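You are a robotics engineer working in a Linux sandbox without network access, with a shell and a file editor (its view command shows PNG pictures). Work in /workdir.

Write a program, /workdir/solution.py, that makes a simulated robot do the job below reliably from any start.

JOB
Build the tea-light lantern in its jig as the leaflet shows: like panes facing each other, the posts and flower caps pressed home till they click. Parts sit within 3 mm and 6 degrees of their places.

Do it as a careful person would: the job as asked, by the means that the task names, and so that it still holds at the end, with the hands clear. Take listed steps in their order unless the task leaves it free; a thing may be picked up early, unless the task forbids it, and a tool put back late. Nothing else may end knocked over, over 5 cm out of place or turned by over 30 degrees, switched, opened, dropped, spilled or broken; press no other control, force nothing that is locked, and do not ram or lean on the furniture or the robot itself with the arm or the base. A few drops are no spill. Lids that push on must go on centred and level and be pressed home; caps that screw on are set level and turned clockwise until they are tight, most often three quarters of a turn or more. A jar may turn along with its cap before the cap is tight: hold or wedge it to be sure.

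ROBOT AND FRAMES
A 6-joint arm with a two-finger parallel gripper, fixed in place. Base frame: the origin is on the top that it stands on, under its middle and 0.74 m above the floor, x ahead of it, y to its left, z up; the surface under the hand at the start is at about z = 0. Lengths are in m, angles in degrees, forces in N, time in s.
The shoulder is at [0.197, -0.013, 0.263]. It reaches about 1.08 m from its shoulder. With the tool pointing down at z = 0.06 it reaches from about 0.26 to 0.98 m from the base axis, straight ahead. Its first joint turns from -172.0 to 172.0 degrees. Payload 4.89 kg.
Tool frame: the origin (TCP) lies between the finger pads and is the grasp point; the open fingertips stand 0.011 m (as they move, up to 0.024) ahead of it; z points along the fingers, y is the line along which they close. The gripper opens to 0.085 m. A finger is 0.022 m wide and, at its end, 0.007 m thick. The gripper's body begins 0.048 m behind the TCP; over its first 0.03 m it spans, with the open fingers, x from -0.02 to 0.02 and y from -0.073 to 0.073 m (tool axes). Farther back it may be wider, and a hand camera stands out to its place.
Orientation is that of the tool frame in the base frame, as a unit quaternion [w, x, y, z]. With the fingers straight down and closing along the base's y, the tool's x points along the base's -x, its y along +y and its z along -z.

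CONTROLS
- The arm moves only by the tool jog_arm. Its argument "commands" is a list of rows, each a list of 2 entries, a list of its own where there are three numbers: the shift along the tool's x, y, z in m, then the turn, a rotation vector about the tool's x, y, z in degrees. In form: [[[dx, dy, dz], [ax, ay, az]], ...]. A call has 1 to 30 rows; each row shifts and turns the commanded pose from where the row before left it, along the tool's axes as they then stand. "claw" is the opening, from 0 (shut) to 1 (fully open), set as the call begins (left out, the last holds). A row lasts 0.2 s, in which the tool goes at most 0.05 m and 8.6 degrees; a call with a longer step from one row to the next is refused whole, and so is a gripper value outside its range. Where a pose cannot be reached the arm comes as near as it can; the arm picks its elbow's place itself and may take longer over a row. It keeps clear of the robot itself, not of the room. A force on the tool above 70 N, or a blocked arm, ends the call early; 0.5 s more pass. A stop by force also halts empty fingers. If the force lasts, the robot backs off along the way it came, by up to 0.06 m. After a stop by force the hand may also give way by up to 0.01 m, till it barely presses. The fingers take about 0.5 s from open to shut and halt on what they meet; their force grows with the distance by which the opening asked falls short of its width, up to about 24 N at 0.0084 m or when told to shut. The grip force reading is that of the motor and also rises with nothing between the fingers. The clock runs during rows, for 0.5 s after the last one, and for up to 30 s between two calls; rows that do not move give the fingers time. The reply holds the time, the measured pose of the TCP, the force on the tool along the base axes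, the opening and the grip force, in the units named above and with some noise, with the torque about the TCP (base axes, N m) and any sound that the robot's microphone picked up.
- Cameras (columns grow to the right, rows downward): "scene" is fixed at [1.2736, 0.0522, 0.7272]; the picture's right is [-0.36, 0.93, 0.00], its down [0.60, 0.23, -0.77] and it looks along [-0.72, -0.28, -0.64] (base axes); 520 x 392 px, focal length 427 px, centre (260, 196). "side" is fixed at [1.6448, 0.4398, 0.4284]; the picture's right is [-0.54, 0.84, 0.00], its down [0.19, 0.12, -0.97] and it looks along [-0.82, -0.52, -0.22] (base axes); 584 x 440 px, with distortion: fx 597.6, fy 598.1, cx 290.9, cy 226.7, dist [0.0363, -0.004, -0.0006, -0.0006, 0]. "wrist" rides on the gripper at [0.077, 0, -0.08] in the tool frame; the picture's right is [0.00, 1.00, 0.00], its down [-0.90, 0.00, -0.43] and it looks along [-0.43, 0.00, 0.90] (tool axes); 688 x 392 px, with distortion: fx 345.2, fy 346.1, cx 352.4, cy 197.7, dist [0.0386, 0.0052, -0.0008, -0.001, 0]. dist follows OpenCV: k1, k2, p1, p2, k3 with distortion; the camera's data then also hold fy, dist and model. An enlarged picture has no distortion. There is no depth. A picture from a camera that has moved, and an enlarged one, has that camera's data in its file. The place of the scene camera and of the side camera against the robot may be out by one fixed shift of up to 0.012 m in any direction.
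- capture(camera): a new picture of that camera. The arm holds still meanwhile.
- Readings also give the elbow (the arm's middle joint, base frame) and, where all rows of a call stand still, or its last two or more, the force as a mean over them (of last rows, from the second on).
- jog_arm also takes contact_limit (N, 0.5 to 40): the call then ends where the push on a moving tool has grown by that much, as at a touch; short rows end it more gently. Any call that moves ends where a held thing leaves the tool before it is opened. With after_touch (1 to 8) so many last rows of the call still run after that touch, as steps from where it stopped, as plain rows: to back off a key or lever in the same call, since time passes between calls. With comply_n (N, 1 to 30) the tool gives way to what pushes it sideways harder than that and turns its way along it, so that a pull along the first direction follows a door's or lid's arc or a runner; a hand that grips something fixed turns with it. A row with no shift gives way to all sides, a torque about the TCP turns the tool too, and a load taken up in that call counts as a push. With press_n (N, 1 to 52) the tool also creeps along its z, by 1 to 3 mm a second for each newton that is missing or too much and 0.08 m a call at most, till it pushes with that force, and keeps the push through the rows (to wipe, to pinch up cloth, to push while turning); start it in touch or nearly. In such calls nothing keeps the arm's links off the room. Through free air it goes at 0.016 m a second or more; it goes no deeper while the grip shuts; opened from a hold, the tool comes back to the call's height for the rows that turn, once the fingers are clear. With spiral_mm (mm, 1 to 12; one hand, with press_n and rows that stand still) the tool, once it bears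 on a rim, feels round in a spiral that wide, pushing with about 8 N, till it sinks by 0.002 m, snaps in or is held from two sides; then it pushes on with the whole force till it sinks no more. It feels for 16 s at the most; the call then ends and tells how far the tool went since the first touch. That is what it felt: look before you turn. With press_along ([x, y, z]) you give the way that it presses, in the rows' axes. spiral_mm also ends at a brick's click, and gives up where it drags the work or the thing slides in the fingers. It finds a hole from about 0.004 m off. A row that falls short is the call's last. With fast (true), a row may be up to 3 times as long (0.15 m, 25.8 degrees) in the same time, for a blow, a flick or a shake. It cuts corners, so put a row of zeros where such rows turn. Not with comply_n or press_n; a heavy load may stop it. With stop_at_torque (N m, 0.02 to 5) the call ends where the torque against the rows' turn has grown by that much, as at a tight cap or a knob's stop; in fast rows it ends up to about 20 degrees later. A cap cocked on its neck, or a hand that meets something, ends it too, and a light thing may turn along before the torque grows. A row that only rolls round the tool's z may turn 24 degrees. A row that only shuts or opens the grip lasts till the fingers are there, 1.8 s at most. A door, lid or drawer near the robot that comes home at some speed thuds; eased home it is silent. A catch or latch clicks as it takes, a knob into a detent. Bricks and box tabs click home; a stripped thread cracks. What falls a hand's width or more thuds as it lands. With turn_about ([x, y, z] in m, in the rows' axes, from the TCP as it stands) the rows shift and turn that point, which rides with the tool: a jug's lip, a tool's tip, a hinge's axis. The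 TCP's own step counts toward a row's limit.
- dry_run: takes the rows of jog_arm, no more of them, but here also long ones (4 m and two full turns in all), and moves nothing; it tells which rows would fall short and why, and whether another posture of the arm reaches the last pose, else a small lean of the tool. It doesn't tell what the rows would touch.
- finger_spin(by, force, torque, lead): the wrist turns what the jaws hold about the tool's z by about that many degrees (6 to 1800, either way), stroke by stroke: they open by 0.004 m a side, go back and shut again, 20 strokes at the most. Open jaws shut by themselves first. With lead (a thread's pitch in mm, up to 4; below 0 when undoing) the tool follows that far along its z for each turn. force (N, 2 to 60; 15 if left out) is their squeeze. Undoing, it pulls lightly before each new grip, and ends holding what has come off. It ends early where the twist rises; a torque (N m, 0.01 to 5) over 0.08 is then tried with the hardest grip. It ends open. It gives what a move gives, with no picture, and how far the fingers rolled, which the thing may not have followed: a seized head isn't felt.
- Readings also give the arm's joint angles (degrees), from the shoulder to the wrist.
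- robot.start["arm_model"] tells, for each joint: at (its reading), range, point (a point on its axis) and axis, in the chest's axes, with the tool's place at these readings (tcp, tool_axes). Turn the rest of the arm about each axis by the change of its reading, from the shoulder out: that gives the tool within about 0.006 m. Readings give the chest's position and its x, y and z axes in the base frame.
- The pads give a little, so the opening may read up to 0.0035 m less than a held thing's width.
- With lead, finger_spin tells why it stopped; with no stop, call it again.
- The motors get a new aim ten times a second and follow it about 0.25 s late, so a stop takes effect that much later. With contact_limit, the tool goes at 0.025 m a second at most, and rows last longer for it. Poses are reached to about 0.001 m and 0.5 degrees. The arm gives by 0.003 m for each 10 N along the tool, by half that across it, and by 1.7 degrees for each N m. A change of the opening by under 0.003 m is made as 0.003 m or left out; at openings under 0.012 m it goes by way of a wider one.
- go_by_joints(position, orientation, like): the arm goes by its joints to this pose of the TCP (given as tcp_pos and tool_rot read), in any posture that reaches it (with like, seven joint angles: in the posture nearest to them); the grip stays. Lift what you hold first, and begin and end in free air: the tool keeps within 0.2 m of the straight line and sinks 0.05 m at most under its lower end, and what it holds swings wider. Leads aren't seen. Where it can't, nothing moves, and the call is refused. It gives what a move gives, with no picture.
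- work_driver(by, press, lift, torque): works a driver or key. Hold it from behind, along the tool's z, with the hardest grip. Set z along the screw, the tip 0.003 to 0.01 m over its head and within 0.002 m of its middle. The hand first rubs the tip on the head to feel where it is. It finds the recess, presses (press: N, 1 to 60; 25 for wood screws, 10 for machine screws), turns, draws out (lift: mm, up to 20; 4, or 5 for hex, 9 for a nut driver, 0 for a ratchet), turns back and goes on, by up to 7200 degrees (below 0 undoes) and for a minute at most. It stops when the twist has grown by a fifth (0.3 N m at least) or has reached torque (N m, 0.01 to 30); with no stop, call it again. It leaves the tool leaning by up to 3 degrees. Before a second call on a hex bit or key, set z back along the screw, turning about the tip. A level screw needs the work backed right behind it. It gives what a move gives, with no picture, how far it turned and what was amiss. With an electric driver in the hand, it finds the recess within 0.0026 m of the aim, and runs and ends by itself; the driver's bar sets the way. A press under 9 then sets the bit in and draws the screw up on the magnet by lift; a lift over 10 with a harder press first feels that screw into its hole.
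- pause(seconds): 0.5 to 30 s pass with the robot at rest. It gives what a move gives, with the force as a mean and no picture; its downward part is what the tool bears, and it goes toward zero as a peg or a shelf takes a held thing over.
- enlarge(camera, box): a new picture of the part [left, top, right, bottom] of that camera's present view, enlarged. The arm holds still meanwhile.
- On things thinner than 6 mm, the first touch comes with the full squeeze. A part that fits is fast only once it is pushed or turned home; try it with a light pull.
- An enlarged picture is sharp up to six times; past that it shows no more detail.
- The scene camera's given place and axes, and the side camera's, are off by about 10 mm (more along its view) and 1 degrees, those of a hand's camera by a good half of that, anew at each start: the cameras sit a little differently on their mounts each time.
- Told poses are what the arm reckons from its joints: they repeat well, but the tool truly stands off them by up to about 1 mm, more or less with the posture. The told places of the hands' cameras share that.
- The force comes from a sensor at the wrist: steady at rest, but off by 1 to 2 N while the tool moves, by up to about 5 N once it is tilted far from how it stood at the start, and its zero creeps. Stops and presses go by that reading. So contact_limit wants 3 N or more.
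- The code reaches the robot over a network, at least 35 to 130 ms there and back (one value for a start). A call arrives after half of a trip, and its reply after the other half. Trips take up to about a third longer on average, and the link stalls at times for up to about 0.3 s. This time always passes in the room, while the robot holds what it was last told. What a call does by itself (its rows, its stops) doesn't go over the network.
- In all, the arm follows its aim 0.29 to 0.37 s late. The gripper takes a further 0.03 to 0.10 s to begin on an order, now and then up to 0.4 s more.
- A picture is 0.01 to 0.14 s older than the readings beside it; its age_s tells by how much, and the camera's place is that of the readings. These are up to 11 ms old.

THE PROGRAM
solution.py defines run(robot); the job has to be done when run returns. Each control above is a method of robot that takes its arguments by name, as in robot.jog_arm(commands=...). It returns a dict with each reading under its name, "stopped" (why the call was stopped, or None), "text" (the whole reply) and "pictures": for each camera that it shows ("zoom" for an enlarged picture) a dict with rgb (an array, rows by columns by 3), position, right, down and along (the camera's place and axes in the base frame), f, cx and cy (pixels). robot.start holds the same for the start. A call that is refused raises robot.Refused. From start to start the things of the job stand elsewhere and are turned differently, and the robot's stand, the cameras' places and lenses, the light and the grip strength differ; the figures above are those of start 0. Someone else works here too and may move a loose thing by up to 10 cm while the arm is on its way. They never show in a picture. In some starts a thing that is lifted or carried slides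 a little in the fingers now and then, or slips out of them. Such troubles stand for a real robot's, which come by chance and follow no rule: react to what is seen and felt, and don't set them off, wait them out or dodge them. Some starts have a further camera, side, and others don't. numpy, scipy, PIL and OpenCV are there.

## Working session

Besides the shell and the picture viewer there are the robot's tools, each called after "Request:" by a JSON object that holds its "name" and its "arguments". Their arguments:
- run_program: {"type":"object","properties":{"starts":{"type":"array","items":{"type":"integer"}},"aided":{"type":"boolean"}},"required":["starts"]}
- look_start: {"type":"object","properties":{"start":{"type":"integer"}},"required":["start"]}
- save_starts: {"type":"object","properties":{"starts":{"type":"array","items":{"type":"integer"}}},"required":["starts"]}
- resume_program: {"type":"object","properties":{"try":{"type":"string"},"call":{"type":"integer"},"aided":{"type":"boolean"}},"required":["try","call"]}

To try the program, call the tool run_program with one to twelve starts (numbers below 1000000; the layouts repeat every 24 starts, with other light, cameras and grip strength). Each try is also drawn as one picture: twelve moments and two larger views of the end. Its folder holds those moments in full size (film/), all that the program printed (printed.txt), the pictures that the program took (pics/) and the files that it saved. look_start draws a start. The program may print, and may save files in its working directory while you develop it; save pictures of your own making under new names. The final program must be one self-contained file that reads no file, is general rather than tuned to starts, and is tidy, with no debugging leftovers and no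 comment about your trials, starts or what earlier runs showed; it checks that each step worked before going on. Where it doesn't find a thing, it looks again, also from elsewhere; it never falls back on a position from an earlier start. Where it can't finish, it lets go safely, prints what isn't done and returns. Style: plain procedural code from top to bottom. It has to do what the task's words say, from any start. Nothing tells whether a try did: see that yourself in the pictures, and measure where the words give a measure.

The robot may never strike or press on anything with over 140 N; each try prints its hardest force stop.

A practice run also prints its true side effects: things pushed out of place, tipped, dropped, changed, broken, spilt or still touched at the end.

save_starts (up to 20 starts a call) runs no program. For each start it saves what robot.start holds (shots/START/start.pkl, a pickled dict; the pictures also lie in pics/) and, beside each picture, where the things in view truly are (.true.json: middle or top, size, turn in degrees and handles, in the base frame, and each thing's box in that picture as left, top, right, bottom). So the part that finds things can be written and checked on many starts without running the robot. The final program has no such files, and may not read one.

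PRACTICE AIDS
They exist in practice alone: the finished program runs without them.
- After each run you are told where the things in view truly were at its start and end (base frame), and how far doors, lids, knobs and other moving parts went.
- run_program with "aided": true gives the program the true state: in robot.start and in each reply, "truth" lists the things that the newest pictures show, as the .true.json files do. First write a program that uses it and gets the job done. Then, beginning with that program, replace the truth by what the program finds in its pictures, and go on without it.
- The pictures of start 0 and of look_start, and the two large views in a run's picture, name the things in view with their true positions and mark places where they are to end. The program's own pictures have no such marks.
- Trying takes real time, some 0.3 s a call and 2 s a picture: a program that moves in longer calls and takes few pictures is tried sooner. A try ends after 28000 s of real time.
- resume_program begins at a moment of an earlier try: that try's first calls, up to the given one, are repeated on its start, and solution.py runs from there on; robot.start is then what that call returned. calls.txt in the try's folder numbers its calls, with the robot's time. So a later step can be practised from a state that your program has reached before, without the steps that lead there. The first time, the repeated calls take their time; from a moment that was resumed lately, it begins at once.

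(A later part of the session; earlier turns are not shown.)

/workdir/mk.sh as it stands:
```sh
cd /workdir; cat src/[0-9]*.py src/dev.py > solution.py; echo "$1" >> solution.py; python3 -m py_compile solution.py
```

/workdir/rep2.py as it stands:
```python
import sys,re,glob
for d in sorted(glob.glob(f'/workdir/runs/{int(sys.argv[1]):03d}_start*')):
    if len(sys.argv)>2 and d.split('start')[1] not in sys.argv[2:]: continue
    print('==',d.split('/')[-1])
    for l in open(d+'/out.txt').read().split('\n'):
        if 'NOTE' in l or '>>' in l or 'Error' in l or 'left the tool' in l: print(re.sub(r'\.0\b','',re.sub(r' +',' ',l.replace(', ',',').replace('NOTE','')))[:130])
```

Request:
{"name": "run_program", "arguments": {"starts": [164,165,166,167,168,169], "aided": true}}

```text
start 164: the program ran to its end; ended at 399 s after 261 calls; force stops 0; side effects: none; picture: runs/069_start164/film.png
truly, at the start (base frame, m): brass cup middle [0.43, 0.313, 0.006], turned 99.0 degrees; pink tea light middle [0.689, 0.122, 0.008], turned 3.0 degrees; orange pane middle [0.482, 0.076, 0.054], turned -133.0 degrees; blue pane middle [0.404, -0.009, 0.054], turned -133.0 degrees; orange pane middle [0.446, -0.047, 0.054], turned -133.0 degrees; blue pane middle [0.524, 0.037, 0.054], turned -133.0 degrees; roof frame middle [0.835, 0.284, 0.011], turned -133.0 degrees; corner post middle [0.406, 0.176, 0.068], turned -157.0 degrees; corner post middle [0.355, 0.155, 0.068], turned -157.0 degrees; corner post middle [0.305, 0.134, 0.068], turned -157.0 degrees; corner post middle [0.254, 0.112, 0.068], turned -157.0 degrees; flower cap middle [0.725, 0.529, 0.026], turned -170.0 degrees; flower cap middle [0.733, 0.478, 0.026], turned -120.0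 degrees; flower cap middle [0.742, 0.427, 0.026], turned -70.0 degrees; flower cap middle [0.751, 0.375, 0.026], turned -20.0 degrees; post stand middle [0.33, 0.144, 0.01], turned -157.0 degrees
truly, at the end (base frame, m): brass cup middle [0.59, 0.187, 0.033], turned 89.0 degrees; pink tea light middle [0.591, 0.187, 0.037], turned 3.0 degrees; orange pane middle [0.625, 0.152, 0.075], turned -135.0 degrees; blue pane middle [0.557, 0.153, 0.075], turned -45.0 degrees; orange pane middle [0.557, 0.221, 0.075], turned -135.0 degrees; blue pane middle [0.624, 0.221, 0.075], turned -45.0 degrees; roof frame middle [0.835, 0.284, 0.011], turned -133.0 degrees; corner post middle [0.59, 0.119, 0.075], turned -135.0 degrees; corner post middle [0.658, 0.187, 0.075], turned -135.0 degrees; corner post middle [0.59, 0.255, 0.075], turned -135.0 degrees; corner post middle [0.523, 0.187, 0.075], turned -135.0 degrees; flower cap middle [0.725, 0.529, 0.026], turned -170.0 degrees; flower cap middle [0.733, 0.478, 0.026], turned -120.0 degrees; flower cap middle [0.742, 0.427, 0.026], turned -70.0 degrees; flower cap middle [0.751, 0.375, 0.026], turned -20.0 degrees; lantern foot middle [0.59, 0.187, 0.02], turned -135.0 degrees
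The pane: DEV drop.
The lantern is built.

start 165: the program ran to its end; ended at 472 s after 266 calls; force stops 0; side effects: none; picture: runs/069_start165/film.png
truly, at the start (base frame, m): brass cup middle [0.665, -0.4, 0.006], turned -118.0 degrees; pink tea light middle [0.792, -0.019, 0.008], turned -12.0 degrees; orange pane middle [0.378, -0.364, 0.054], turned -174.0 degrees; blue pane middle [0.263, -0.377, 0.054], turned -174.0 degrees; orange pane middle [0.27, -0.434, 0.054], turned -174.0 degrees; blue pane middle [0.384, -0.421, 0.054], turned -174.0 degrees; roof frame middle [0.736, -0.262, 0.011], turned -167.0 degrees; corner post middle [0.419, -0.105, 0.068], turned -175.0 degrees; corner post middle [0.365, -0.11, 0.068], turned -175.0 degrees; corner post middle [0.31, -0.114, 0.068], turned -175.0 degrees; corner post middle [0.255, -0.119, 0.068], turned -175.0 degrees; flower cap middle [0.924, -0.181, 0.026], turned -143.0 degrees; flower cap middle [0.955, -0.223, 0.026], turned -93.0 degrees; flower cap middle [0.986, -0.265, 0.026], turned -43.0 degrees; flower cap middle [1.018, -0.306, 0.026], turned 7.0 degrees; pane stand middle [0.324, -0.399, 0.013], turned -174.0 degrees
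truly, at the end (base frame, m): brass cup middle [0.551, -0.284, 0.033], turned -119.0 degrees; pink tea light middle [0.551, -0.284, 0.037], turned -57.0 degrees; orange pane middle [0.378, -0.364, 0.054], turned -174.0 degrees; blue pane middle [0.263, -0.377, 0.054], turned -174.0 degrees; orange pane middle [0.55, -0.333, 0.075], turned 0.0 degrees; blue pane middle [0.384, -0.421, 0.054], turned -174.0 degrees; roof frame middle [0.736, -0.262, 0.011], turned -167.0 degrees; corner post middle [0.502, -0.332, 0.075], turned 180.0 degrees; corner post middle [0.598, -0.333, 0.075], turned 180.0 degrees; corner post middle [0.599, -0.237, 0.075], turned 180.0 degrees; corner post middle [0.503, -0.236, 0.075], turned -90.0 degrees; flower cap middle [0.924, -0.181, 0.026], turned -143.0 degrees; flower cap middle [0.955, -0.223, 0.026], turned -93.0 degrees; flower cap middle [0.986, -0.265, 0.026], turned -43.0 degrees; flower cap middle [1.018, -0.306, 0.026], turned 7.0 degrees; lantern foot middle [0.55, -0.285, 0.02], turned 180.0 degrees
The pane: DEV drop.
The pane: the fingers did not close on it.
The pane: the hand has no room or reach for it.
The lantern is built.

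start 166: the program ran to its end; ended at 575 s after 316 calls; force stops 0; side effects: none; picture: runs/069_start166/film.png
truly, at the start (base frame, m): brass cup middle [0.437, -0.432, 0.006], turned 28.0 degrees; pink tea light middle [0.789, -0.108, 0.008], turned -111.0 degrees; orange pane middle [0.306, -0.341, 0.054], turned -169.0 degrees; blue pane middle [0.193, -0.363, 0.054], turned -169.0 degrees; orange pane middle [0.204, -0.419, 0.054], turned -169.0 degrees; blue pane middle [0.317, -0.397, 0.054], turned -169.0 degrees; roof frame middle [0.74, -0.249, 0.011], turned -170.0 degrees; corner post middle [0.438, -0.128, 0.068], turned -169.0 degrees; corner post middle [0.384, -0.139, 0.068], turned -169.0 degrees; corner post middle [0.33, -0.15, 0.068], turned -169.0 degrees; corner post middle [0.276, -0.161, 0.068], turned -169.0 degrees; flower cap middle [0.927, -0.192, 0.026], turned -142.0 degrees; flower cap middle [0.959, -0.233, 0.026], turned -92.0 degrees; flower cap middle [0.991, -0.275, 0.026], turned -42.0 degrees; flower cap middle [1.023, -0.316, 0.026], turned 8.0 degrees; pane stand middle [0.255, -0.38, 0.013], turned -169.0 degrees
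truly, at the end (base frame, m): brass cup middle [0.551, -0.285, 0.033], turned 44.0 degrees; pink tea light middle [0.551, -0.285, 0.037], turned -142.0 degrees; orange pane middle [0.551, -0.236, 0.075], turned -180.0 degrees; blue pane middle [0.503, -0.285, 0.075], turned -90.0 degrees; orange pane middle [0.55, -0.332, 0.075], turned -180.0 degrees; blue pane middle [0.598, -0.284, 0.075], turned -90.0 degrees; roof frame middle [0.74, -0.249, 0.011], turned -170.0 degrees; corner post middle [0.598, -0.332, 0.075], turned -180.0 degrees; corner post middle [0.502, -0.333, 0.075], turned -179.0 degrees; corner post middle [0.598, -0.236, 0.075], turned -179.0 degrees; corner post middle [0.502, -0.237, 0.075], turned -90.0 degrees; flower cap middle [0.927, -0.192, 0.026], turned -142.0 degrees; flower cap middle [0.959, -0.233, 0.026], turned -92.0 degrees; flower cap middle [0.991, -0.275, 0.026], turned -42.0 degrees; flower cap middle [1.023, -0.316, 0.026], turned 8.0 degrees; lantern foot middle [0.55, -0.285, 0.02], turned -180.0 degrees
The pane: DEV drop.
The pane: the fingers did not close on it.
The pane: it has to be put down and taken anew.
The lantern is built.

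start 167: the program ran to its end; ended at 486 s after 291 calls; force stops 0; side effects: none; picture: runs/069_start167/film.png
truly, at the start (base frame, m): brass cup middle [0.389, 0.247, 0.006], turned 153.0 degrees; pink tea light middle [0.548, 0.31, 0.008], turned -149.0 degrees; orange pane middle [0.526, -0.04, 0.054], turned -159.0 degrees; blue pane middle [0.419, -0.082, 0.054], turned -159.0 degrees; orange pane middle [0.44, -0.135, 0.054], turned -159.0 degrees; blue pane middle [0.547, -0.093, 0.054], turned -159.0 degrees; roof frame middle [0.811, 0.291, 0.011], turned -125.0 degrees; corner post middle [0.384, 0.086, 0.068], turned -119.0 degrees; corner post middle [0.357, 0.038, 0.068], turned -119.0 degrees; corner post middle [0.331, -0.01, 0.068], turned -119.0 degrees; corner post middle [0.304, -0.058, 0.068], turned -119.0 degrees; flower cap middle [0.814, 0.608, 0.026], turned -171.0 degrees; flower cap middle [0.822, 0.556, 0.026], turned -121.0 degrees; flower cap middle [0.83, 0.505, 0.026], turned -71.0 degrees; flower cap middle [0.838, 0.454, 0.026], turned -21.0 degrees
truly, at the end (base frame, m): brass cup middle [0.591, 0.188, 0.033], turned 138.0 degrees; pink tea light middle [0.591, 0.187, 0.037], turned -148.0 degrees; orange pane middle [0.624, 0.152, 0.075], turned -135.0 degrees; blue pane middle [0.556, 0.153, 0.075], turned -45.0 degrees; orange pane middle [0.557, 0.222, 0.075], turned -135.0 degrees; blue pane middle [0.625, 0.221, 0.075], turned -45.0 degrees; roof frame middle [0.811, 0.291, 0.011], turned -125.0 degrees; corner post middle [0.591, 0.119, 0.075], turned -135.0 degrees; corner post middle [0.658, 0.187, 0.075], turned -135.0 degrees; corner post middle [0.591, 0.255, 0.075], turned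 -45.0 degrees; corner post middle [0.523, 0.187, 0.075], turned -45.0 degrees; flower cap middle [0.814, 0.608, 0.026], turned -171.0 degrees; flower cap middle [0.822, 0.556, 0.026], turned -121.0 degrees; flower cap middle [0.83, 0.505, 0.026], turned -71.0 degrees; flower cap middle [0.838, 0.454, 0.026], turned -21.0 degrees; lantern foot middle [0.591, 0.187, 0.02], turned -135.0 degrees
The pane: DEV drop.
The pane: it has to be put down and taken anew.
The lantern is built.

start 168: the program ran to its end; ended at 476 s after 279 calls; force stops 0; side effects: none; picture: runs/069_start168/film.png
truly, at the start (base frame, m): brass cup middle [0.489, -0.433, 0.006], turned 7.0 degrees; pink tea light middle [0.929, -0.476, 0.008], turned -53.0 degrees; orange pane middle [0.347, -0.329, 0.054], turned -162.0 degrees; blue pane middle [0.238, -0.364, 0.054], turned -162.0 degrees; orange pane middle [0.255, -0.418, 0.054], turned -162.0 degrees; blue pane middle [0.364, -0.384, 0.054], turned -162.0 degrees; roof frame middle [0.777, -0.284, 0.011], turned -53.0 degrees; corner post middle [0.496, -0.146, 0.068], turned 163.0 degrees; corner post middle [0.443, -0.13, 0.068], turned 163.0 degrees; corner post middle [0.39, -0.114, 0.068], turned 163.0 degrees; corner post middle [0.338, -0.098, 0.068], turned 163.0 degrees; flower cap middle [0.935, -0.227, 0.026], turned 180.0 degrees; flower cap middle [0.935, -0.279, 0.026], turned -130.0 degrees; flower cap middle [0.935, -0.331, 0.026], turned -80.0 degrees; flower cap middle [0.935, -0.383, 0.026], turned -30.0 degrees; leaflet middle [0.519, -0.601, 0.133], turned 176.0 degrees
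truly, at the end (base frame, m): brass cup middle [0.55, -0.285, 0.033], turned 23.0 degrees; pink tea light middle [0.55, -0.286, 0.037], turned -31.0 degrees; orange pane middle [0.549, -0.333, 0.075], turned 180.0 degrees; blue pane middle [0.238, -0.364, 0.054], turned -163.0 degrees; orange pane middle [0.55, -0.237, 0.075], turned -180.0 degrees; blue pane middle [0.598, -0.285, 0.075], turned 90.0 degrees; roof frame middle [0.778, -0.285, 0.011], turned -53.0 degrees; corner post middle [0.598, -0.237, 0.075], turned 180.0 degrees; corner post middle [0.598, -0.333, 0.075], turned -180.0 degrees; corner post middle [0.502, -0.332, 0.075], turned -180.0 degrees; corner post middle [0.502, -0.236, 0.075], turned 180.0 degrees; flower cap middle [0.935, -0.227, 0.026], turned 180.0 degrees; flower cap middle [0.935, -0.279, 0.026], turned -130.0 degrees; flower cap middle [0.935, -0.331, 0.026], turned -80.0 degrees; flower cap middle [0.935, -0.383, 0.026], turned -30.0 degrees; lantern foot middle [0.55, -0.284, 0.02], turned 180.0 degrees
The pane: DEV drop.
The pane: it slipped out of the fingers.
The lantern is built.

start 169: the program ran to its end; ended at 454 s after 281 calls; force stops 0; side effects: none; picture: runs/069_start169/film.png
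truly, at the start (base frame, m): brass cup middle [0.801, -0.182, 0.006], turned 99.0 degrees; pink tea light middle [1.06, -0.291, 0.008], turned 101.0 degrees; orange pane middle [0.376, -0.398, 0.054], turned -173.0 degrees; blue pane middle [0.261, -0.411, 0.054], turned -173.0 degrees; orange pane middle [0.268, -0.468, 0.054], turned -173.0 degrees; blue pane middle [0.382, -0.454, 0.054], turned -173.0 degrees; roof frame middle [0.543, -0.082, 0.011], turned 176.0 degrees; corner post middle [0.402, -0.294, 0.068], turned -172.0 degrees; corner post middle [0.347, -0.302, 0.068], turned -172.0 degrees; corner post middle [0.293, -0.31, 0.068], turned -172.0 degrees; corner post middle [0.238, -0.318, 0.068], turned -172.0 degrees; flower cap middle [0.941, -0.238, 0.026], turned -180.0 degrees; flower cap middle [0.941, -0.29, 0.026], turned -130.0 degrees; flower cap middle [0.942, -0.342, 0.026], turned -80.0 degrees; flower cap middle [0.942, -0.394, 0.026], turned -30.0 degrees; lantern foot middle [0.55, -0.285, 0.02], turned 180.0 degrees
truly, at the end (base frame, m): brass cup middle [0.55, -0.286, 0.033], turned 83.0 degrees; pink tea light middle [0.55, -0.285, 0.037], turned 102.0 degrees; orange pane middle [0.55, -0.334, 0.075], turned -179.0 degrees; blue pane middle [0.502, -0.285, 0.075], turned -89.0 degrees; orange pane middle [0.55, -0.237, 0.075], turned -180.0 degrees; blue pane middle [0.598, -0.285, 0.075], turned -89.0 degrees; roof frame middle [0.543, -0.082, 0.011], turned 176.0 degrees; corner post middle [0.501, -0.238, 0.075], turned -179.0 degrees; corner post middle [0.597, -0.237, 0.075], turned -179.0 degrees; corner post middle [0.598, -0.333, 0.075], turned -179.0 degrees; corner post middle [0.502, -0.334, 0.075], turned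 -179.0 degrees; flower cap middle [0.941, -0.238, 0.026], turned -180.0 degrees; flower cap middle [0.941, -0.29, 0.026], turned -130.0 degrees; flower cap middle [0.942, -0.342, 0.026], turned -80.0 degrees; flower cap middle [0.942, -0.394, 0.026], turned -30.0 degrees; lantern foot middle [0.55, -0.285, 0.02], turned -179.0 degrees
The pane: DEV drop.
The lantern is built.
```

```bash
cd /workdir; python3 rep2.py 69 | cut -c1-110
```

```text
== 069_start164
 plan {9: 0.911447355681336}
 323 >> The pane: DEV drop.
 343 #67 stray 3 views [534,116] 0.62 [584,-68,3] t 89 | true-est [-0.2,-0.9,-0.3] t90
 359 #70 stray 3 views [584,-68] 0.83 [584,-69,1] t 89 | true-est [0.5,0.7,0.6] t90
 359 grip [623. -41.] tilt -45 low 0 roll 101 stretch 0.294 room [ 1. 3. 11.]
 397 >> The lantern is built.
== 069_start165
 plan {6: 0.7593065198409187}
 274 >> The pane: DEV drop.
 294 #54 stray 3 views [460,-388] 0.78 [533,-393,17] t 94 | true-est [-0.1,-0.2,0.5] t85
 310 #57 stray 3 views [533,-393] 0.85 [533,-393,17] t 85 | true-est [0.5,0.3,-0.4] t85
 310 grip [ 487. -407.] tilt 0 low 0 roll -72 stretch 0.563 room [2. 5. 8.]
 327 ! None stopped in row 1: the held thing left the tool; the commande [0.5583,-0.3901,0.0334]
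 327 >> The pane: the fingers did not close on it.
 346 #63 stray 3 views [487,-407] 0.79 [529,-384,18] t 84 | true-est [-0.4,0,-0.6] t85
 362 #66 stray 3 views [529,-384] 0.88 [529,-384,18] t 96 | true-est [0.5,0.2,0.6] t85
 362 grip [ 484. -398.] tilt 25 low 0 roll 115 stretch 0.62 room [3. 7. 8.]
 381 >> The pane: the hand has no room or reach for it.
 415 #70 stray 3 views [621,-24] 0.39 [610,-43,2] t 89 | true-est [0.4,0.5,0.1] t90
 430 #73 stray 3 views [610,-43] 0.77 [610,-43,2] t 90 | true-est [0.2,0.2,-0.1] t90
 430 grip [586. -85.] tilt -45 low 0 roll -51 stretch 0.563 room [ 2. 142. 151.]
 470 >> The lantern is built.
== 069_start166
 plan {9: 0.9824073952423127}
 372 >> The pane: DEV drop.
 392 #69 stray 3 views [472,-303] 0.85 [422,-310,15] t 77 | true-est [-1.9,0.5,-1.3] t77
 409 #72 stray 3 views [422,-310] 0.95 [422,-310,15] t 103 | true-est [1.6,0.4,0.8] t77
 409 grip [ 388. -342.] tilt 0 low 0 roll -108 stretch 0.336 room [ 8. 9. 12.]
 426 >> The pane: the fingers did not close on it.
 447 #76 stray 3 views [388,-342] 0.91 [425,-314,15] t 100 | true-est [1.7,-0.5,1.3] t81
 462 #79 stray 3 views [425,-314] 0.91 [425,-315,15] t 80 | true-est [-1.1,-0.2,-0.9] t81
 462 grip [ 391. -348.] tilt 0 low 0 roll 74 stretch 0.323 room [ 6. 8. 12.]
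 480 >> The pane: it has to be put down and taken anew.
 516 #83 stray 3 views [618,-22] 0.84 [626,-26,2] t 92 | true-est [-1.9,0.1,-0.9] t90
 532 #86 stray 3 views [626,-26] 0.89 [626,-27,1] t 90 | true-est [1.6,0.9,-0.1] t90
 532 grip [602. -69.] tilt -45 low 0 roll -50 stretch 0.581 room [ 1. 155. 159.]
 573 >> The lantern is built.
== 069_start167
 plan {9: 0.9135336785044439}
 346 >> The pane: DEV drop.
 365 #68 stray 3 views [546,114] 0.69 [650,-11,2] t 89 | true-est [0.2,0.1,0.5] t90
 386 #71 stray 3 views [650,-11] 0.74 [650,-12,1] t 91 | true-est [-0.1,0.8,-0.7] t90
 386 grip [638. 35.] tilt 0 low 0 roll 60 stretch 0.475 room [-1. 12. 25.]
 402 >> The pane: it has to be put down and taken anew.
 434 #75 stray 3 views [592,459] 0.86 [590,459,1] t 89 | true-est [0.3,1.1,1] t90
 449 #78 stray 3 views [590,459] 0.82 [591,459,1] t 90 | true-est [0.1,0.9,0.4] t90
 449 grip [549. 483.] tilt -45 low 0 roll 37 stretch 0.697 room [ 2. 56. 64.]
 484 >> The lantern is built.
== 069_start168
 plan {8: 0.8983492724500072}
 341 >> The pane: DEV drop.
 361 #61 stray 3 views [552,-314] 0.65 [533,-281,126] t 91 | true-est [-0.6,-1,1.1] t88
 377 #64 stray 3 views [533,-281] 0.99 [533,-281,125] t 92 | true-est [-0.8,-0.3,0.8] t88
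 377 grip [ 563. -319.] tilt -35 low 0 roll -171 stretch 0.304 room [ 5. 27. 27.]
 404 ! None stopped in row 12: the held thing left the tool; the command [0.6095,-0.2823,0.2578]
 404 >> The pane: it slipped out of the fingers.
 423 #70 stray 3 views [610,-282] 0.77 [724,-153,3] t 88 | true-est [0.7,-0.5,0.4] t90
 440 #73 stray 3 views [724,-153] 0.88 [724,-153,1] t 90 | true-est [0.5,0.7,0.5] t90
 440 grip [ 753. -115.] tilt -35 low 0 roll 87 stretch 0.521 room [1. 6. 9.]
 474 >> The lantern is built.
== 069_start169
 plan {9: 0.8518259240808067}
 367 >> The pane: DEV drop.
 388 #69 stray 3 views [462,-321] 0.86 [414,-388,28] t 91 | true-est [-0.2,0.2,0] t90
 406 #72 stray 3 views [414,-388] 0.98 [414,-388,27] t 90 | true-est [-0.2,0.5,-0.1] t90
 406 grip [ 426. -435.] tilt -45 low 0 roll -164 stretch 0.285 room [ 6. 17. 20.]
 452 >> The lantern is built.
```

```bash
cd /workdir; bash mk.sh "RANDOM=[[0],[1],[2,3,4,5]]; TRIES=10"
```

```text
(no output)
```

Request:
{"name": "run_program", "arguments": {"starts": [170,171,172,173,174,175], "aided": true}}

```text
start 170: the program ran to its end; ended at 417 s after 204 calls; force stops 0; side effects: none; picture: runs/070_start170/film.png
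truly, at the start (base frame, m): brass cup middle [0.639, -0.122, 0.006], turned 7.0 degrees; pink tea light middle [0.542, -0.1, 0.008], turned -101.0 degrees; orange pane middle [0.394, -0.388, 0.054], turned -175.0 degrees; blue pane middle [0.279, -0.399, 0.054], turned -175.0 degrees; orange pane middle [0.284, -0.456, 0.054], turned -175.0 degrees; blue pane middle [0.399, -0.445, 0.054], turned -175.0 degrees; roof frame middle [0.715, -0.258, 0.011], turned -177.0 degrees; corner post middle [0.406, -0.176, 0.068], turned 163.0 degrees; corner post middle [0.354, -0.16, 0.068], turned 163.0 degrees; corner post middle [0.301, -0.144, 0.068], turned 163.0 degrees; corner post middle [0.249, -0.128, 0.068], turned 163.0 degrees; flower cap middle [0.924, -0.175, 0.026], turned 167.0 degrees; flower cap middle [0.912, -0.226, 0.026], turned -143.0 degrees; flower cap middle [0.9, -0.276, 0.026], turned -93.0 degrees; flower cap middle [0.889, -0.327, 0.026], turned -43.0 degrees; post stand middle [0.327, -0.152, 0.01], turned 163.0 degrees
truly, at the end (base frame, m): brass cup middle [0.549, -0.285, 0.033], turned -32.0 degrees; pink tea light middle [0.55, -0.285, 0.037], turned -168.0 degrees; orange pane middle [0.394, -0.388, 0.054], turned -175.0 degrees; blue pane middle [0.279, -0.399, 0.054], turned -175.0 degrees; orange pane middle [0.284, -0.456, 0.054], turned -175.0 degrees; blue pane middle [0.399, -0.445, 0.054], turned -175.0 degrees; roof frame middle [0.715, -0.258, 0.011], turned -177.0 degrees; corner post middle [0.502, -0.333, 0.075], turned -90.0 degrees; corner post middle [0.354, -0.16, 0.068], turned 163.0 degrees; corner post middle [0.301, -0.144, 0.068], turned 163.0 degrees; corner post middle [0.249, -0.128, 0.068], turned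 163.0 degrees; flower cap middle [0.924, -0.175, 0.026], turned 167.0 degrees; flower cap middle [0.912, -0.226, 0.026], turned -143.0 degrees; flower cap middle [0.9, -0.276, 0.026], turned -93.0 degrees; flower cap middle [0.889, -0.327, 0.026], turned -43.0 degrees; lantern foot middle [0.55, -0.285, 0.02], turned -180.0 degrees
The cup: DEV drop.
The tea light: DEV drop.
The post: DEV drop.
The post: it has to be put down and taken anew.
The lantern is built.

start 171: the program ran to its end; ended at 428 s after 221 calls; force stops 0; side effects: none; picture: runs/070_start171/film.png
truly, at the start (base frame, m): brass cup middle [0.364, -0.585, 0.006], turned -99.0 degrees; pink tea light middle [0.043, -0.666, 0.008], turned -97.0 degrees; orange pane middle [0.354, -0.836, 0.054], turned -112.0 degrees; blue pane middle [0.311, -0.943, 0.054], turned -112.0 degrees; orange pane middle [0.364, -0.964, 0.054], turned -112.0 degrees; blue pane middle [0.407, -0.857, 0.054], turned -112.0 degrees; roof frame middle [0.155, -0.288, 0.011], turned 85.0 degrees; corner post middle [0.077, -0.747, 0.068], turned -73.0 degrees; corner post middle [0.093, -0.799, 0.068], turned -73.0 degrees; corner post middle [0.109, -0.852, 0.068], turned -73.0 degrees; corner post middle [0.125, -0.905, 0.068], turned -73.0 degrees; flower cap middle [0.296, -0.265, 0.026], turned -106.0 degrees; flower cap middle [0.346, -0.279, 0.026], turned -56.0 degrees; flower cap middle [0.396, -0.294, 0.026], turned -6.0 degrees; flower cap middle [0.445, -0.308, 0.026], turned 44.0 degrees; peg strip middle [0.371, -0.286, 0.014], turned -106.0 degrees
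truly, at the end (base frame, m): brass cup middle [0.235, -0.6, 0.033], turned -124.0 degrees; pink tea light middle [0.235, -0.6, 0.037], turned -78.0 degrees; orange pane middle [0.354, -0.836, 0.054], turned -112.0 degrees; blue pane middle [0.311, -0.943, 0.054], turned -112.0 degrees; orange pane middle [0.364, -0.964, 0.054], turned -112.0 degrees; blue pane middle [0.407, -0.857, 0.054], turned -112.0 degrees; roof frame middle [0.155, -0.288, 0.011], turned 85.0 degrees; corner post middle [0.077, -0.747, 0.068], turned -73.0 degrees; corner post middle [0.283, -0.648, 0.075], turned -90.0 degrees; corner post middle [0.109, -0.852, 0.068], turned -73.0 degrees; corner post middle [0.125, -0.905, 0.068], turned -73.0 degrees; flower cap middle [0.296, -0.265, 0.026], turned -106.0 degrees; flower cap middle [0.346, -0.279, 0.026], turned -56.0 degrees; flower cap middle [0.396, -0.294, 0.026], turned -6.0 degrees; flower cap middle [0.445, -0.308, 0.026], turned 44.0 degrees; lantern foot middle [0.235, -0.6, 0.02], turned -90.0 degrees
The cup: DEV drop.
The tea light: DEV drop.
The post: DEV drop.
The post: it has to be put down and taken anew.
The lantern is built.

start 172: the program ran to its end; ended at 518 s after 236 calls; force stops 0; side effects: none; picture: runs/070_start172/film.png
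truly, at the start (base frame, m): brass cup middle [0.708, -0.192, 0.006], turned 113.0 degrees; pink tea light middle [0.751, -0.099, 0.008], turned 116.0 degrees; orange pane middle [0.34, -0.332, 0.054], turned -150.0 degrees; blue pane middle [0.241, -0.39, 0.054], turned -150.0 degrees; orange pane middle [0.27, -0.439, 0.054], turned -150.0 degrees; blue pane middle [0.369, -0.381, 0.054], turned -150.0 degrees; roof frame middle [0.783, -0.421, 0.011], turned 94.0 degrees; corner post middle [0.474, -0.085, 0.068], turned -155.0 degrees; corner post middle [0.424, -0.108, 0.068], turned -155.0 degrees; corner post middle [0.374, -0.131, 0.068], turned -155.0 degrees; corner post middle [0.324, -0.155, 0.068], turned -155.0 degrees; flower cap middle [0.965, -0.148, 0.026], turned 168.0 degrees; flower cap middle [0.955, -0.199, 0.026], turned -142.0 degrees; flower cap middle [0.944, -0.25, 0.026], turned -92.0 degrees; flower cap middle [0.933, -0.301, 0.026], turned -42.0 degrees; lantern foot middle [0.55, -0.285, 0.02], turned 180.0 degrees
truly, at the end (base frame, m): brass cup middle [0.55, -0.285, 0.033], turned 104.0 degrees; pink tea light middle [0.551, -0.285, 0.037], turned 108.0 degrees; orange pane middle [0.34, -0.332, 0.054], turned -150.0 degrees; blue pane middle [0.241, -0.39, 0.054], turned -150.0 degrees; orange pane middle [0.27, -0.439, 0.054], turned -150.0 degrees; blue pane middle [0.369, -0.381, 0.054], turned -150.0 degrees; roof frame middle [0.783, -0.421, 0.011], turned 94.0 degrees; corner post middle [0.474, -0.085, 0.068], turned -155.0 degrees; corner post middle [0.424, -0.108, 0.068], turned -155.0 degrees; corner post middle [0.503, -0.334, 0.075], turned -180.0 degrees; corner post middle [0.324, -0.155, 0.068], turned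 -155.0 degrees; flower cap middle [0.965, -0.148, 0.026], turned 168.0 degrees; flower cap middle [0.955, -0.199, 0.026], turned -142.0 degrees; flower cap middle [0.944, -0.25, 0.026], turned -92.0 degrees; flower cap middle [0.933, -0.301, 0.026], turned -42.0 degrees; lantern foot middle [0.55, -0.285, 0.02], turned -180.0 degrees
The cup: DEV drop.
The tea light: DEV drop.
The post: DEV drop.
The post: it has to be put down and taken anew.
The post: it has to be put down and taken anew.
The lantern is built.

start 173: the program ran to its end; ended at 610 s after 298 calls; force stops 0; side effects: none; picture: runs/070_start173/film.png
truly, at the start (base frame, m): brass cup middle [0.412, -0.315, 0.006], turned -73.0 degrees; pink tea light middle [0.283, 0.003, 0.008], turned -91.0 degrees; orange pane middle [0.815, -0.124, 0.054], turned 9.0 degrees; blue pane middle [0.928, -0.106, 0.054], turned 9.0 degrees; orange pane middle [0.919, -0.05, 0.054], turned 9.0 degrees; blue pane middle [0.806, -0.068, 0.054], turned 9.0 degrees; roof frame middle [0.434, -0.055, 0.011], turned -111.0 degrees; corner post middle [0.812, -0.309, 0.068], turned 0.0 degrees; corner post middle [0.867, -0.31, 0.068], turned 0.0 degrees; corner post middle [0.922, -0.31, 0.068], turned 0.0 degrees; corner post middle [0.977, -0.31, 0.068], turned 0.0 degrees; flower cap middle [0.278, -0.353, 0.026], turned 5.0 degrees; flower cap middle [0.273, -0.301, 0.026], turned 55.0 degrees; flower cap middle [0.269, -0.25, 0.026], turned 105.0 degrees; flower cap middle [0.265, -0.198, 0.026], turned 155.0 degrees; peg strip middle [0.271, -0.276, 0.014], turned 5.0 degrees
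truly, at the end (base frame, m): brass cup middle [0.601, -0.164, 0.033], turned -21.0 degrees; pink tea light middle [0.6, -0.165, 0.037], turned -37.0 degrees; orange pane middle [0.815, -0.124, 0.054], turned 9.0 degrees; blue pane middle [0.928, -0.106, 0.054], turned 9.0 degrees; orange pane middle [0.919, -0.05, 0.054], turned 9.0 degrees; blue pane middle [0.806, -0.068, 0.054], turned 9.0 degrees; roof frame middle [0.434, -0.055, 0.011], turned -111.0 degrees; corner post middle [0.649, -0.117, 0.075], turned 0.0 degrees; corner post middle [0.553, -0.117, 0.075], turned 0.0 degrees; corner post middle [0.552, -0.213, 0.075], turned 0.0 degrees; corner post middle [0.648, -0.213, 0.075], turned 180.0 degrees; flower cap middle [0.278, -0.353, 0.026], turned 5.0 degrees; flower cap middle [0.273, -0.301, 0.026], turned 55.0 degrees; flower cap middle [0.269, -0.25, 0.026], turned 105.0 degrees; flower cap middle [0.265, -0.198, 0.026], turned 155.0 degrees; lantern foot middle [0.601, -0.165, 0.02], turned 0.0 degrees
The cup: DEV drop.
The tea light: DEV drop.
The post: DEV drop.
The post: it has to be put down and taken anew.
The post: it has to be put down and taken anew.
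The lantern is built.

start 174: the program ran to its end; ended at 525 s after 264 calls; force stops 0; side effects: none; picture: runs/070_start174/film.png
truly, at the start (base frame, m): brass cup middle [0.408, -0.417, 0.006], turned -55.0 degrees; pink tea light middle [0.271, -0.133, 0.008], turned -59.0 degrees; orange pane middle [0.801, -0.295, 0.054], turned -58.0 degrees; blue pane middle [0.861, -0.393, 0.054], turned -58.0 degrees; orange pane middle [0.91, -0.363, 0.054], turned -58.0 degrees; blue pane middle [0.849, -0.265, 0.054], turned -58.0 degrees; roof frame middle [0.453, -0.137, 0.011], turned -137.0 degrees; corner post middle [0.632, -0.52, 0.068], turned -28.0 degrees; corner post middle [0.68, -0.546, 0.068], turned -28.0 degrees; corner post middle [0.728, -0.572, 0.068], turned -28.0 degrees; corner post middle [0.777, -0.598, 0.068], turned -28.0 degrees; flower cap middle [0.364, 0.054, 0.026], turned -69.0 degrees; flower cap middle [0.412, 0.073, 0.026], turned -19.0 degrees; flower cap middle [0.46, 0.092, 0.026], turned 31.0 degrees; flower cap middle [0.509, 0.111, 0.026], turned 81.0 degrees; lantern foot middle [0.591, -0.258, 0.02], turned -45.0 degrees
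truly, at the end (base frame, m): brass cup middle [0.591, -0.259, 0.033], turned 68.0 degrees; pink tea light middle [0.591, -0.259, 0.037], turned -111.0 degrees; orange pane middle [0.801, -0.295, 0.054], turned -58.0 degrees; blue pane middle [0.861, -0.393, 0.054], turned -58.0 degrees; orange pane middle [0.91, -0.363, 0.054], turned -58.0 degrees; blue pane middle [0.849, -0.265, 0.054], turned -58.0 degrees; roof frame middle [0.453, -0.137, 0.011], turned -137.0 degrees; corner post middle [0.659, -0.259, 0.075], turned -45.0 degrees; corner post middle [0.591, -0.191, 0.075], turned -136.0 degrees; corner post middle [0.728, -0.572, 0.068], turned -28.0 degrees; corner post middle [0.777, -0.598, 0.068], turned -28.0 degrees; flower cap middle [0.364, 0.054, 0.026], turned -69.0 degrees; flower cap middle [0.412, 0.073, 0.026], turned -19.0 degrees; flower cap middle [0.46, 0.092, 0.026], turned 31.0 degrees; flower cap middle [0.509, 0.111, 0.026], turned 81.0 degrees; lantern foot middle [0.591, -0.258, 0.02], turned -45.0 degrees
The cup: DEV drop.
The cup: it has to be put down and taken anew.
The tea light: DEV drop.
The post: DEV drop.
The post: it has to be put down and taken anew.
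The lantern is built.

start 175: the program ran to its end; ended at 654 s after 343 calls; force stops 0; side effects: none; picture: runs/070_start175/film.png
truly, at the start (base frame, m): brass cup middle [0.472, 0.347, 0.006], turned -17.0 degrees; pink tea light middle [0.565, 0.422, 0.008], turned -103.0 degrees; orange pane middle [0.435, 0.005, 0.054], turned -117.0 degrees; blue pane middle [0.383, -0.098, 0.054], turned -117.0 degrees; orange pane middle [0.433, -0.124, 0.054], turned -117.0 degrees; blue pane middle [0.486, -0.021, 0.054], turned -117.0 degrees; roof frame middle [0.772, 0.324, 0.011], turned 106.0 degrees; corner post middle [0.4, 0.181, 0.068], turned -159.0 degrees; corner post middle [0.349, 0.161, 0.068], turned -159.0 degrees; corner post middle [0.297, 0.141, 0.068], turned -159.0 degrees; corner post middle [0.246, 0.121, 0.068], turned -159.0 degrees; flower cap middle [0.748, 0.584, 0.026], turned -138.0 degrees; flower cap middle [0.782, 0.545, 0.026], turned -88.0 degrees; flower cap middle [0.817, 0.506, 0.026], turned -38.0 degrees; flower cap middle [0.852, 0.468, 0.026], turned 12.0 degrees; lantern foot middle [0.59, 0.187, 0.02], turned -135.0 degrees
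truly, at the end (base frame, m): brass cup middle [0.592, 0.187, 0.033], turned -29.0 degrees; pink tea light middle [0.591, 0.187, 0.037], turned 85.0 degrees; orange pane middle [0.435, 0.005, 0.054], turned -117.0 degrees; blue pane middle [0.383, -0.098, 0.054], turned -117.0 degrees; orange pane middle [0.433, -0.124, 0.054], turned -117.0 degrees; blue pane middle [0.486, -0.021, 0.054], turned -117.0 degrees; roof frame middle [0.772, 0.324, 0.011], turned 106.0 degrees; corner post middle [0.659, 0.187, 0.075], turned -135.0 degrees; corner post middle [0.591, 0.119, 0.075], turned -135.0 degrees; corner post middle [0.591, 0.255, 0.075], turned -135.0 degrees; corner post middle [0.523, 0.187, 0.075], turned 135.0 degrees; flower cap middle [0.748, 0.584, 0.026], turned -138.0 degrees; flower cap middle [0.782, 0.545, 0.026], turned -88.0 degrees; flower cap middle [0.817, 0.506, 0.026], turned -38.0 degrees; flower cap middle [0.852, 0.468, 0.026], turned 12.0 degrees; lantern foot middle [0.591, 0.187, 0.02], turned -135.0 degrees
The cup: DEV drop.
The tea light: DEV drop.
The tea light: the fingers met something on their way down.
The tea light: it has to be put down and taken anew.
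The tea light: it is not where it was seen.
The post: DEV drop.
The post: it has to be put down and taken anew.
The lantern is built.
```

```bash
cd /workdir; python3 rep2.py 70 | grep -v -E 'grip|put down and' | cut -c1-100
```

```text
== 070_start170
 plan {0: 0.8826992983711845,1: 0.8614458374461771,2: 0.8751000029223119}
 65 >> The cup: DEV drop.
 85 #19 stray 3 views [573,-257] 0.52 [580,-255,35] t 3 | true-est [-0.7,-0,-0.1] t7
 101 #22 stray 3 views [580,-255] 0.80 [579,-255,35] t 7 | true-est [0.1,-0.4,-0.2] t7
 143 >> The tea light: DEV drop.
 164 #33 stray 3 views [555,-237] 0.87 [576,-242,35] t 2 | true-est [-0.6,1.1,0.1] t0
 178 #36 stray 3 views [576,-242] 0.94 [576,-241,35] t 0 | true-est [-0.1,-1.1,-0.4] t0
 223 >> The post: DEV drop.
 243 #48 stray 3 views [488,-298] 0.61 [376,-263,9] t 90 | true-est [-0.3,0,0.1] t90
 271 #51 stray 3 views [376,-263] 0.57 [376,-263,9] t 90 | true-est [0.2,-0.2,-0.2] t90
 335 #55 stray 3 views [685,-51] 0.51 [694,-68,59] t 0 | true-est [-0.1,0.3,0.7] t0
 363 #58 stray 3 views [694,-68] 0.52 [694,-68,60] t 0 | true-est [-0.5,-0.2,0.1] t0
 414 >> The lantern is built.
== 070_start171
 plan {0: 0.8882850477201056,1: 0.8219254256755907,2: 0.8696844615644169}
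 70 >> The cup: DEV drop.
 92 #20 stray 3 views [266,-599] 0.50 [270,-600,34] t 8 | true-est [1,-0.1,2] t8
 106 #23 stray 3 views [270,-600] 0.83 [270,-599,36] t 9 | true-est [0.4,-0.2,0.4] t8
 149 >> The tea light: DEV drop.
 171 #34 stray 3 views [176,-629] 0.69 [185,-627,35] t 3 | true-est [0.4,0.6,0.4] t0
 186 #37 stray 3 views [185,-627] 0.95 [185,-626,35] t 1 | true-est [0,-0.2,-0.3] t0
 234 >> The post: DEV drop.
 254 #49 stray 3 views [237,-696] 0.55 [278,-755,8] t 90 | true-est [0.5,-0,1] t90
 282 #52 stray 3 views [278,-755] 0.75 [279,-754,9] t 90 | true-est [-0.2,0,0.4] t90
 346 #56 stray 3 views [-25,-530] 0.39 [-41,-538,59] t 1 | true-est [0.1,0.6,0.6] t0
 372 #59 stray 3 views [-41,-538] 0.56 [-41,-538,60] t 0 | true-est [-0.4,0.6,0.5] t0
 426 >> The lantern is built.
== 070_start172
 plan {0: 0.9334062152257389,1: 0.7909720143841128,2: 0.8907052877481927}
 64 >> The cup: DEV drop.
 89 #19 stray 3 views [582,-271] 0.49 [583,-273,36] t 9 | true-est [0.2,0.3,-1.3] t8
 104 #22 stray 3 views [583,-273] 0.80 [583,-273,36] t 8 | true-est [0.2,0.4,-0.5] t8
 148 >> The tea light: DEV drop.
 171 #33 stray 3 views [605,-250] 0.68 [603,-241,34] t 4 | true-est [-0.3,-0.3,0.5] t0
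 186 #36 stray 3 views [603,-241] 0.95 [603,-241,35] t 1 | true-est [-0.2,0.1,-0.1] t0
 231 >> The post: DEV drop.
 252 #48 stray 3 views [488,-300] 0.58 [418,-213,9] t 90 | true-est [0.3,-0.2,-0] t90
 279 #51 stray 3 views [418,-213] 0.49 [418,-213,10] t 90 | true-est [-0.9,0.2,-0.2] t90
 342 #55 stray 3 views [784,-151] 0.62 [785,-153,9] t 89 | true-est [0.1,0,-0.1] t90
 371 #58 stray 3 views [785,-153] 0.64 [785,-153,9] t 90 | true-est [0.2,0,-0.2] t90
 428 #62 stray 3 views [784,-151] 0.41 [784,-133,59] t 0 | true-est [-0.2,0.1,0.9] t0
 456 #65 stray 3 views [784,-133] 0.54 [784,-133,60] t 0 | true-est [0.2,0.2,0.4] t0
 515 >> The lantern is built.
== 070_start173
 plan {0: 0.9806258054379826,1: 0.9642017535109423,5: 0.9344282408340281}
 62 >> The cup: DEV drop.
 85 #18 stray 3 views [577,-194] 0.45 [575,-195,35] t 8 | true-est [0.5,0,0.2] t7
 100 #21 stray 3 views [575,-195] 0.79 [575,-195,35] t 7 | true-est [-0,0.2,-0] t7
 144 >> The tea light: DEV drop.
 165 #32 stray 3 views [576,-138] 0.85 [575,-141,42] t 25 | true-est [0.2,-0.3,-1.1] t23
 180 #35 stray 3 views [575,-141] 0.94 [575,-141,41] t 23 | true-est [0.2,0.1,-0.4] t23
 333 >> The post: DEV drop.
 353 #64 stray 3 views [676,-224] 0.38 [728,-237,14] t 84 | true-est [-0.1,0.2,-0.1] t84
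 384 #67 stray 3 views [728,-237] 0.49 [728,-237,15] t 84 | true-est [-0.7,0.1,-0.3] t84
 443 #71 stray 3 views [465,-398] 0.51 [468,-398,9] t 89 | true-est [-0.1,-2.3,0.3] t90
 472 #74 stray 3 views [468,-398] 0.64 [468,-396,9] t 90 | true-est [-0.1,-0.7,0.4] t90
 530 #78 stray 3 views [465,-398] 0.45 [456,-413,60] t 0 | true-est [-0.4,0.2,0.3] t0
 558 #81 stray 3 views [456,-413] 0.53 [456,-413,60] t 0 | true-est [-0.3,0.2,0.1] t0
 607 >> The lantern is built.
== 070_start174
 plan {0: 0.7689491913042981,1: 0.9877783823453551,3: 0.9932008330910567}
 66 >> The cup: DEV drop.
 86 #20 stray 3 views [544,-311] 0.86 [499,-336,6] t 179 | true-est [1,0.3,-0.3] t180
 102 #23 stray 3 views [499,-336] 0.80 [499,-335,6] t 180 | true-est [0.4,-1.1,-0] t180
 148 #27 stray 3 views [457,-492] 0.70 [456,-488,6] t 2 | true-est [0.6,-0.8,-0] t0
 164 #30 stray 3 views [456,-488] 0.83 [456,-488,6] t 0 | true-est [-0.9,1,0.3] t0
 210 >> The tea light: DEV drop.
 230 #42 stray 3 views [554,-248] 0.65 [548,-251,38] t 9 | true-est [-0.8,-0.7,-0.7] t7
 246 #45 stray 3 views [548,-251] 0.94 [548,-252,37] t 8 | true-est [0.5,0.1,-0.3] t7
 328 >> The post: DEV drop.
 348 #62 stray 3 views [608,-216] 0.60 [676,-85,10] t 89 | true-est [0.9,0.2,-0.3] t90
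 377 #65 stray 3 views [676,-85] 0.69 [676,-85,9] t 90 | true-est [0.2,0.4,-0.1] t90
 436 #69 stray 3 views [456,-492] 0.47 [472,-482,60] t 0 | true-est [-0.9,0.9,0.3] t0
 465 #72 stray 3 views [472,-482] 0.49 [472,-482,60] t 0 | true-est [-0.7,-0.8,0] t0
 523 >> The lantern is built.
== 070_start175
 plan {0: 0.7959241914148015,1: 0.7347284513567769,5: 0.9620445030080476}
 65 >> The cup: DEV drop.
 84 #19 stray 3 views [557,246] 0.54 [560,239,32] t 2 | true-est [-0.2,1,0.6] t0
 99 #22 stray 3 views [560,239] 0.82 [560,239,32] t 1 | true-est [0.1,-1,0.5] t0
 140 >> The tea light: DEV drop.
 161 #34 stray 3 views [592,285] 0.77 [614,341,7] t 178 | true-est [0.3,-0.4,-0.9] t180
 175 #37 stray 3 views [614,341] 0.69 [614,341,7] t 178 | true-est [0.1,0.1,-0.7] t180
 186 >> The tea light: the fingers met something on their way down.
 205 #41 stray 3 views [614,341] 0.87 [614,341,7] t 179 | true-est [-0,-0,-1.2] t180
 220 #44 stray 3 views [614,341] 0.79 [614,341,7] t 179 | true-est [0.3,0.2,-1.1] t180
 266 #48 stray 3 views [589,458] 0.96 [587,464,9] t 2 | true-est [0.1,0.6,-0.5] t0
 281 #51 stray 3 views [587,464] 0.94 [587,464,8] t 1 | true-est [0.1,0.5,-0.2] t0
 286 >> The tea light: it is not where it was seen.
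 306 #56 stray 3 views [587,464] 0.87 [614,526,9] t 2 | true-est [-0.6,-0.2,-0.6] t0
 321 #59 stray 3 views [614,526] 0.94 [614,526,8] t 1 | true-est [-0.5,-0.1,-0.2] t0
 467 >> The post: DEV drop.
 486 #89 stray 3 views [488,185] 0.42 [432,243,12] t 93 | true-est [0.4,-0.4,0.7] t93
 516 #92 stray 3 views [432,243] 0.59 [432,243,12] t 93 | true-est [0.4,-0.2,0.7] t93
 572 #96 stray 3 views [401,379] 0.47 [401,396,60] t 0 | true-est [0.3,0.2,0.4] t0
 602 #99 stray 3 views [401,396] 0.52 [401,396,59] t 0 | true-est [-0.2,-0.2,0.6] t0
 652 >> The lantern is built.
```

```bash
cd /workdir; rm -rf src_v9; cp -r src src_v9; bash mk.sh "RANDOM=[[10],[11,12,13,14]]; TRIES=10"
```

```text
(no output)
```

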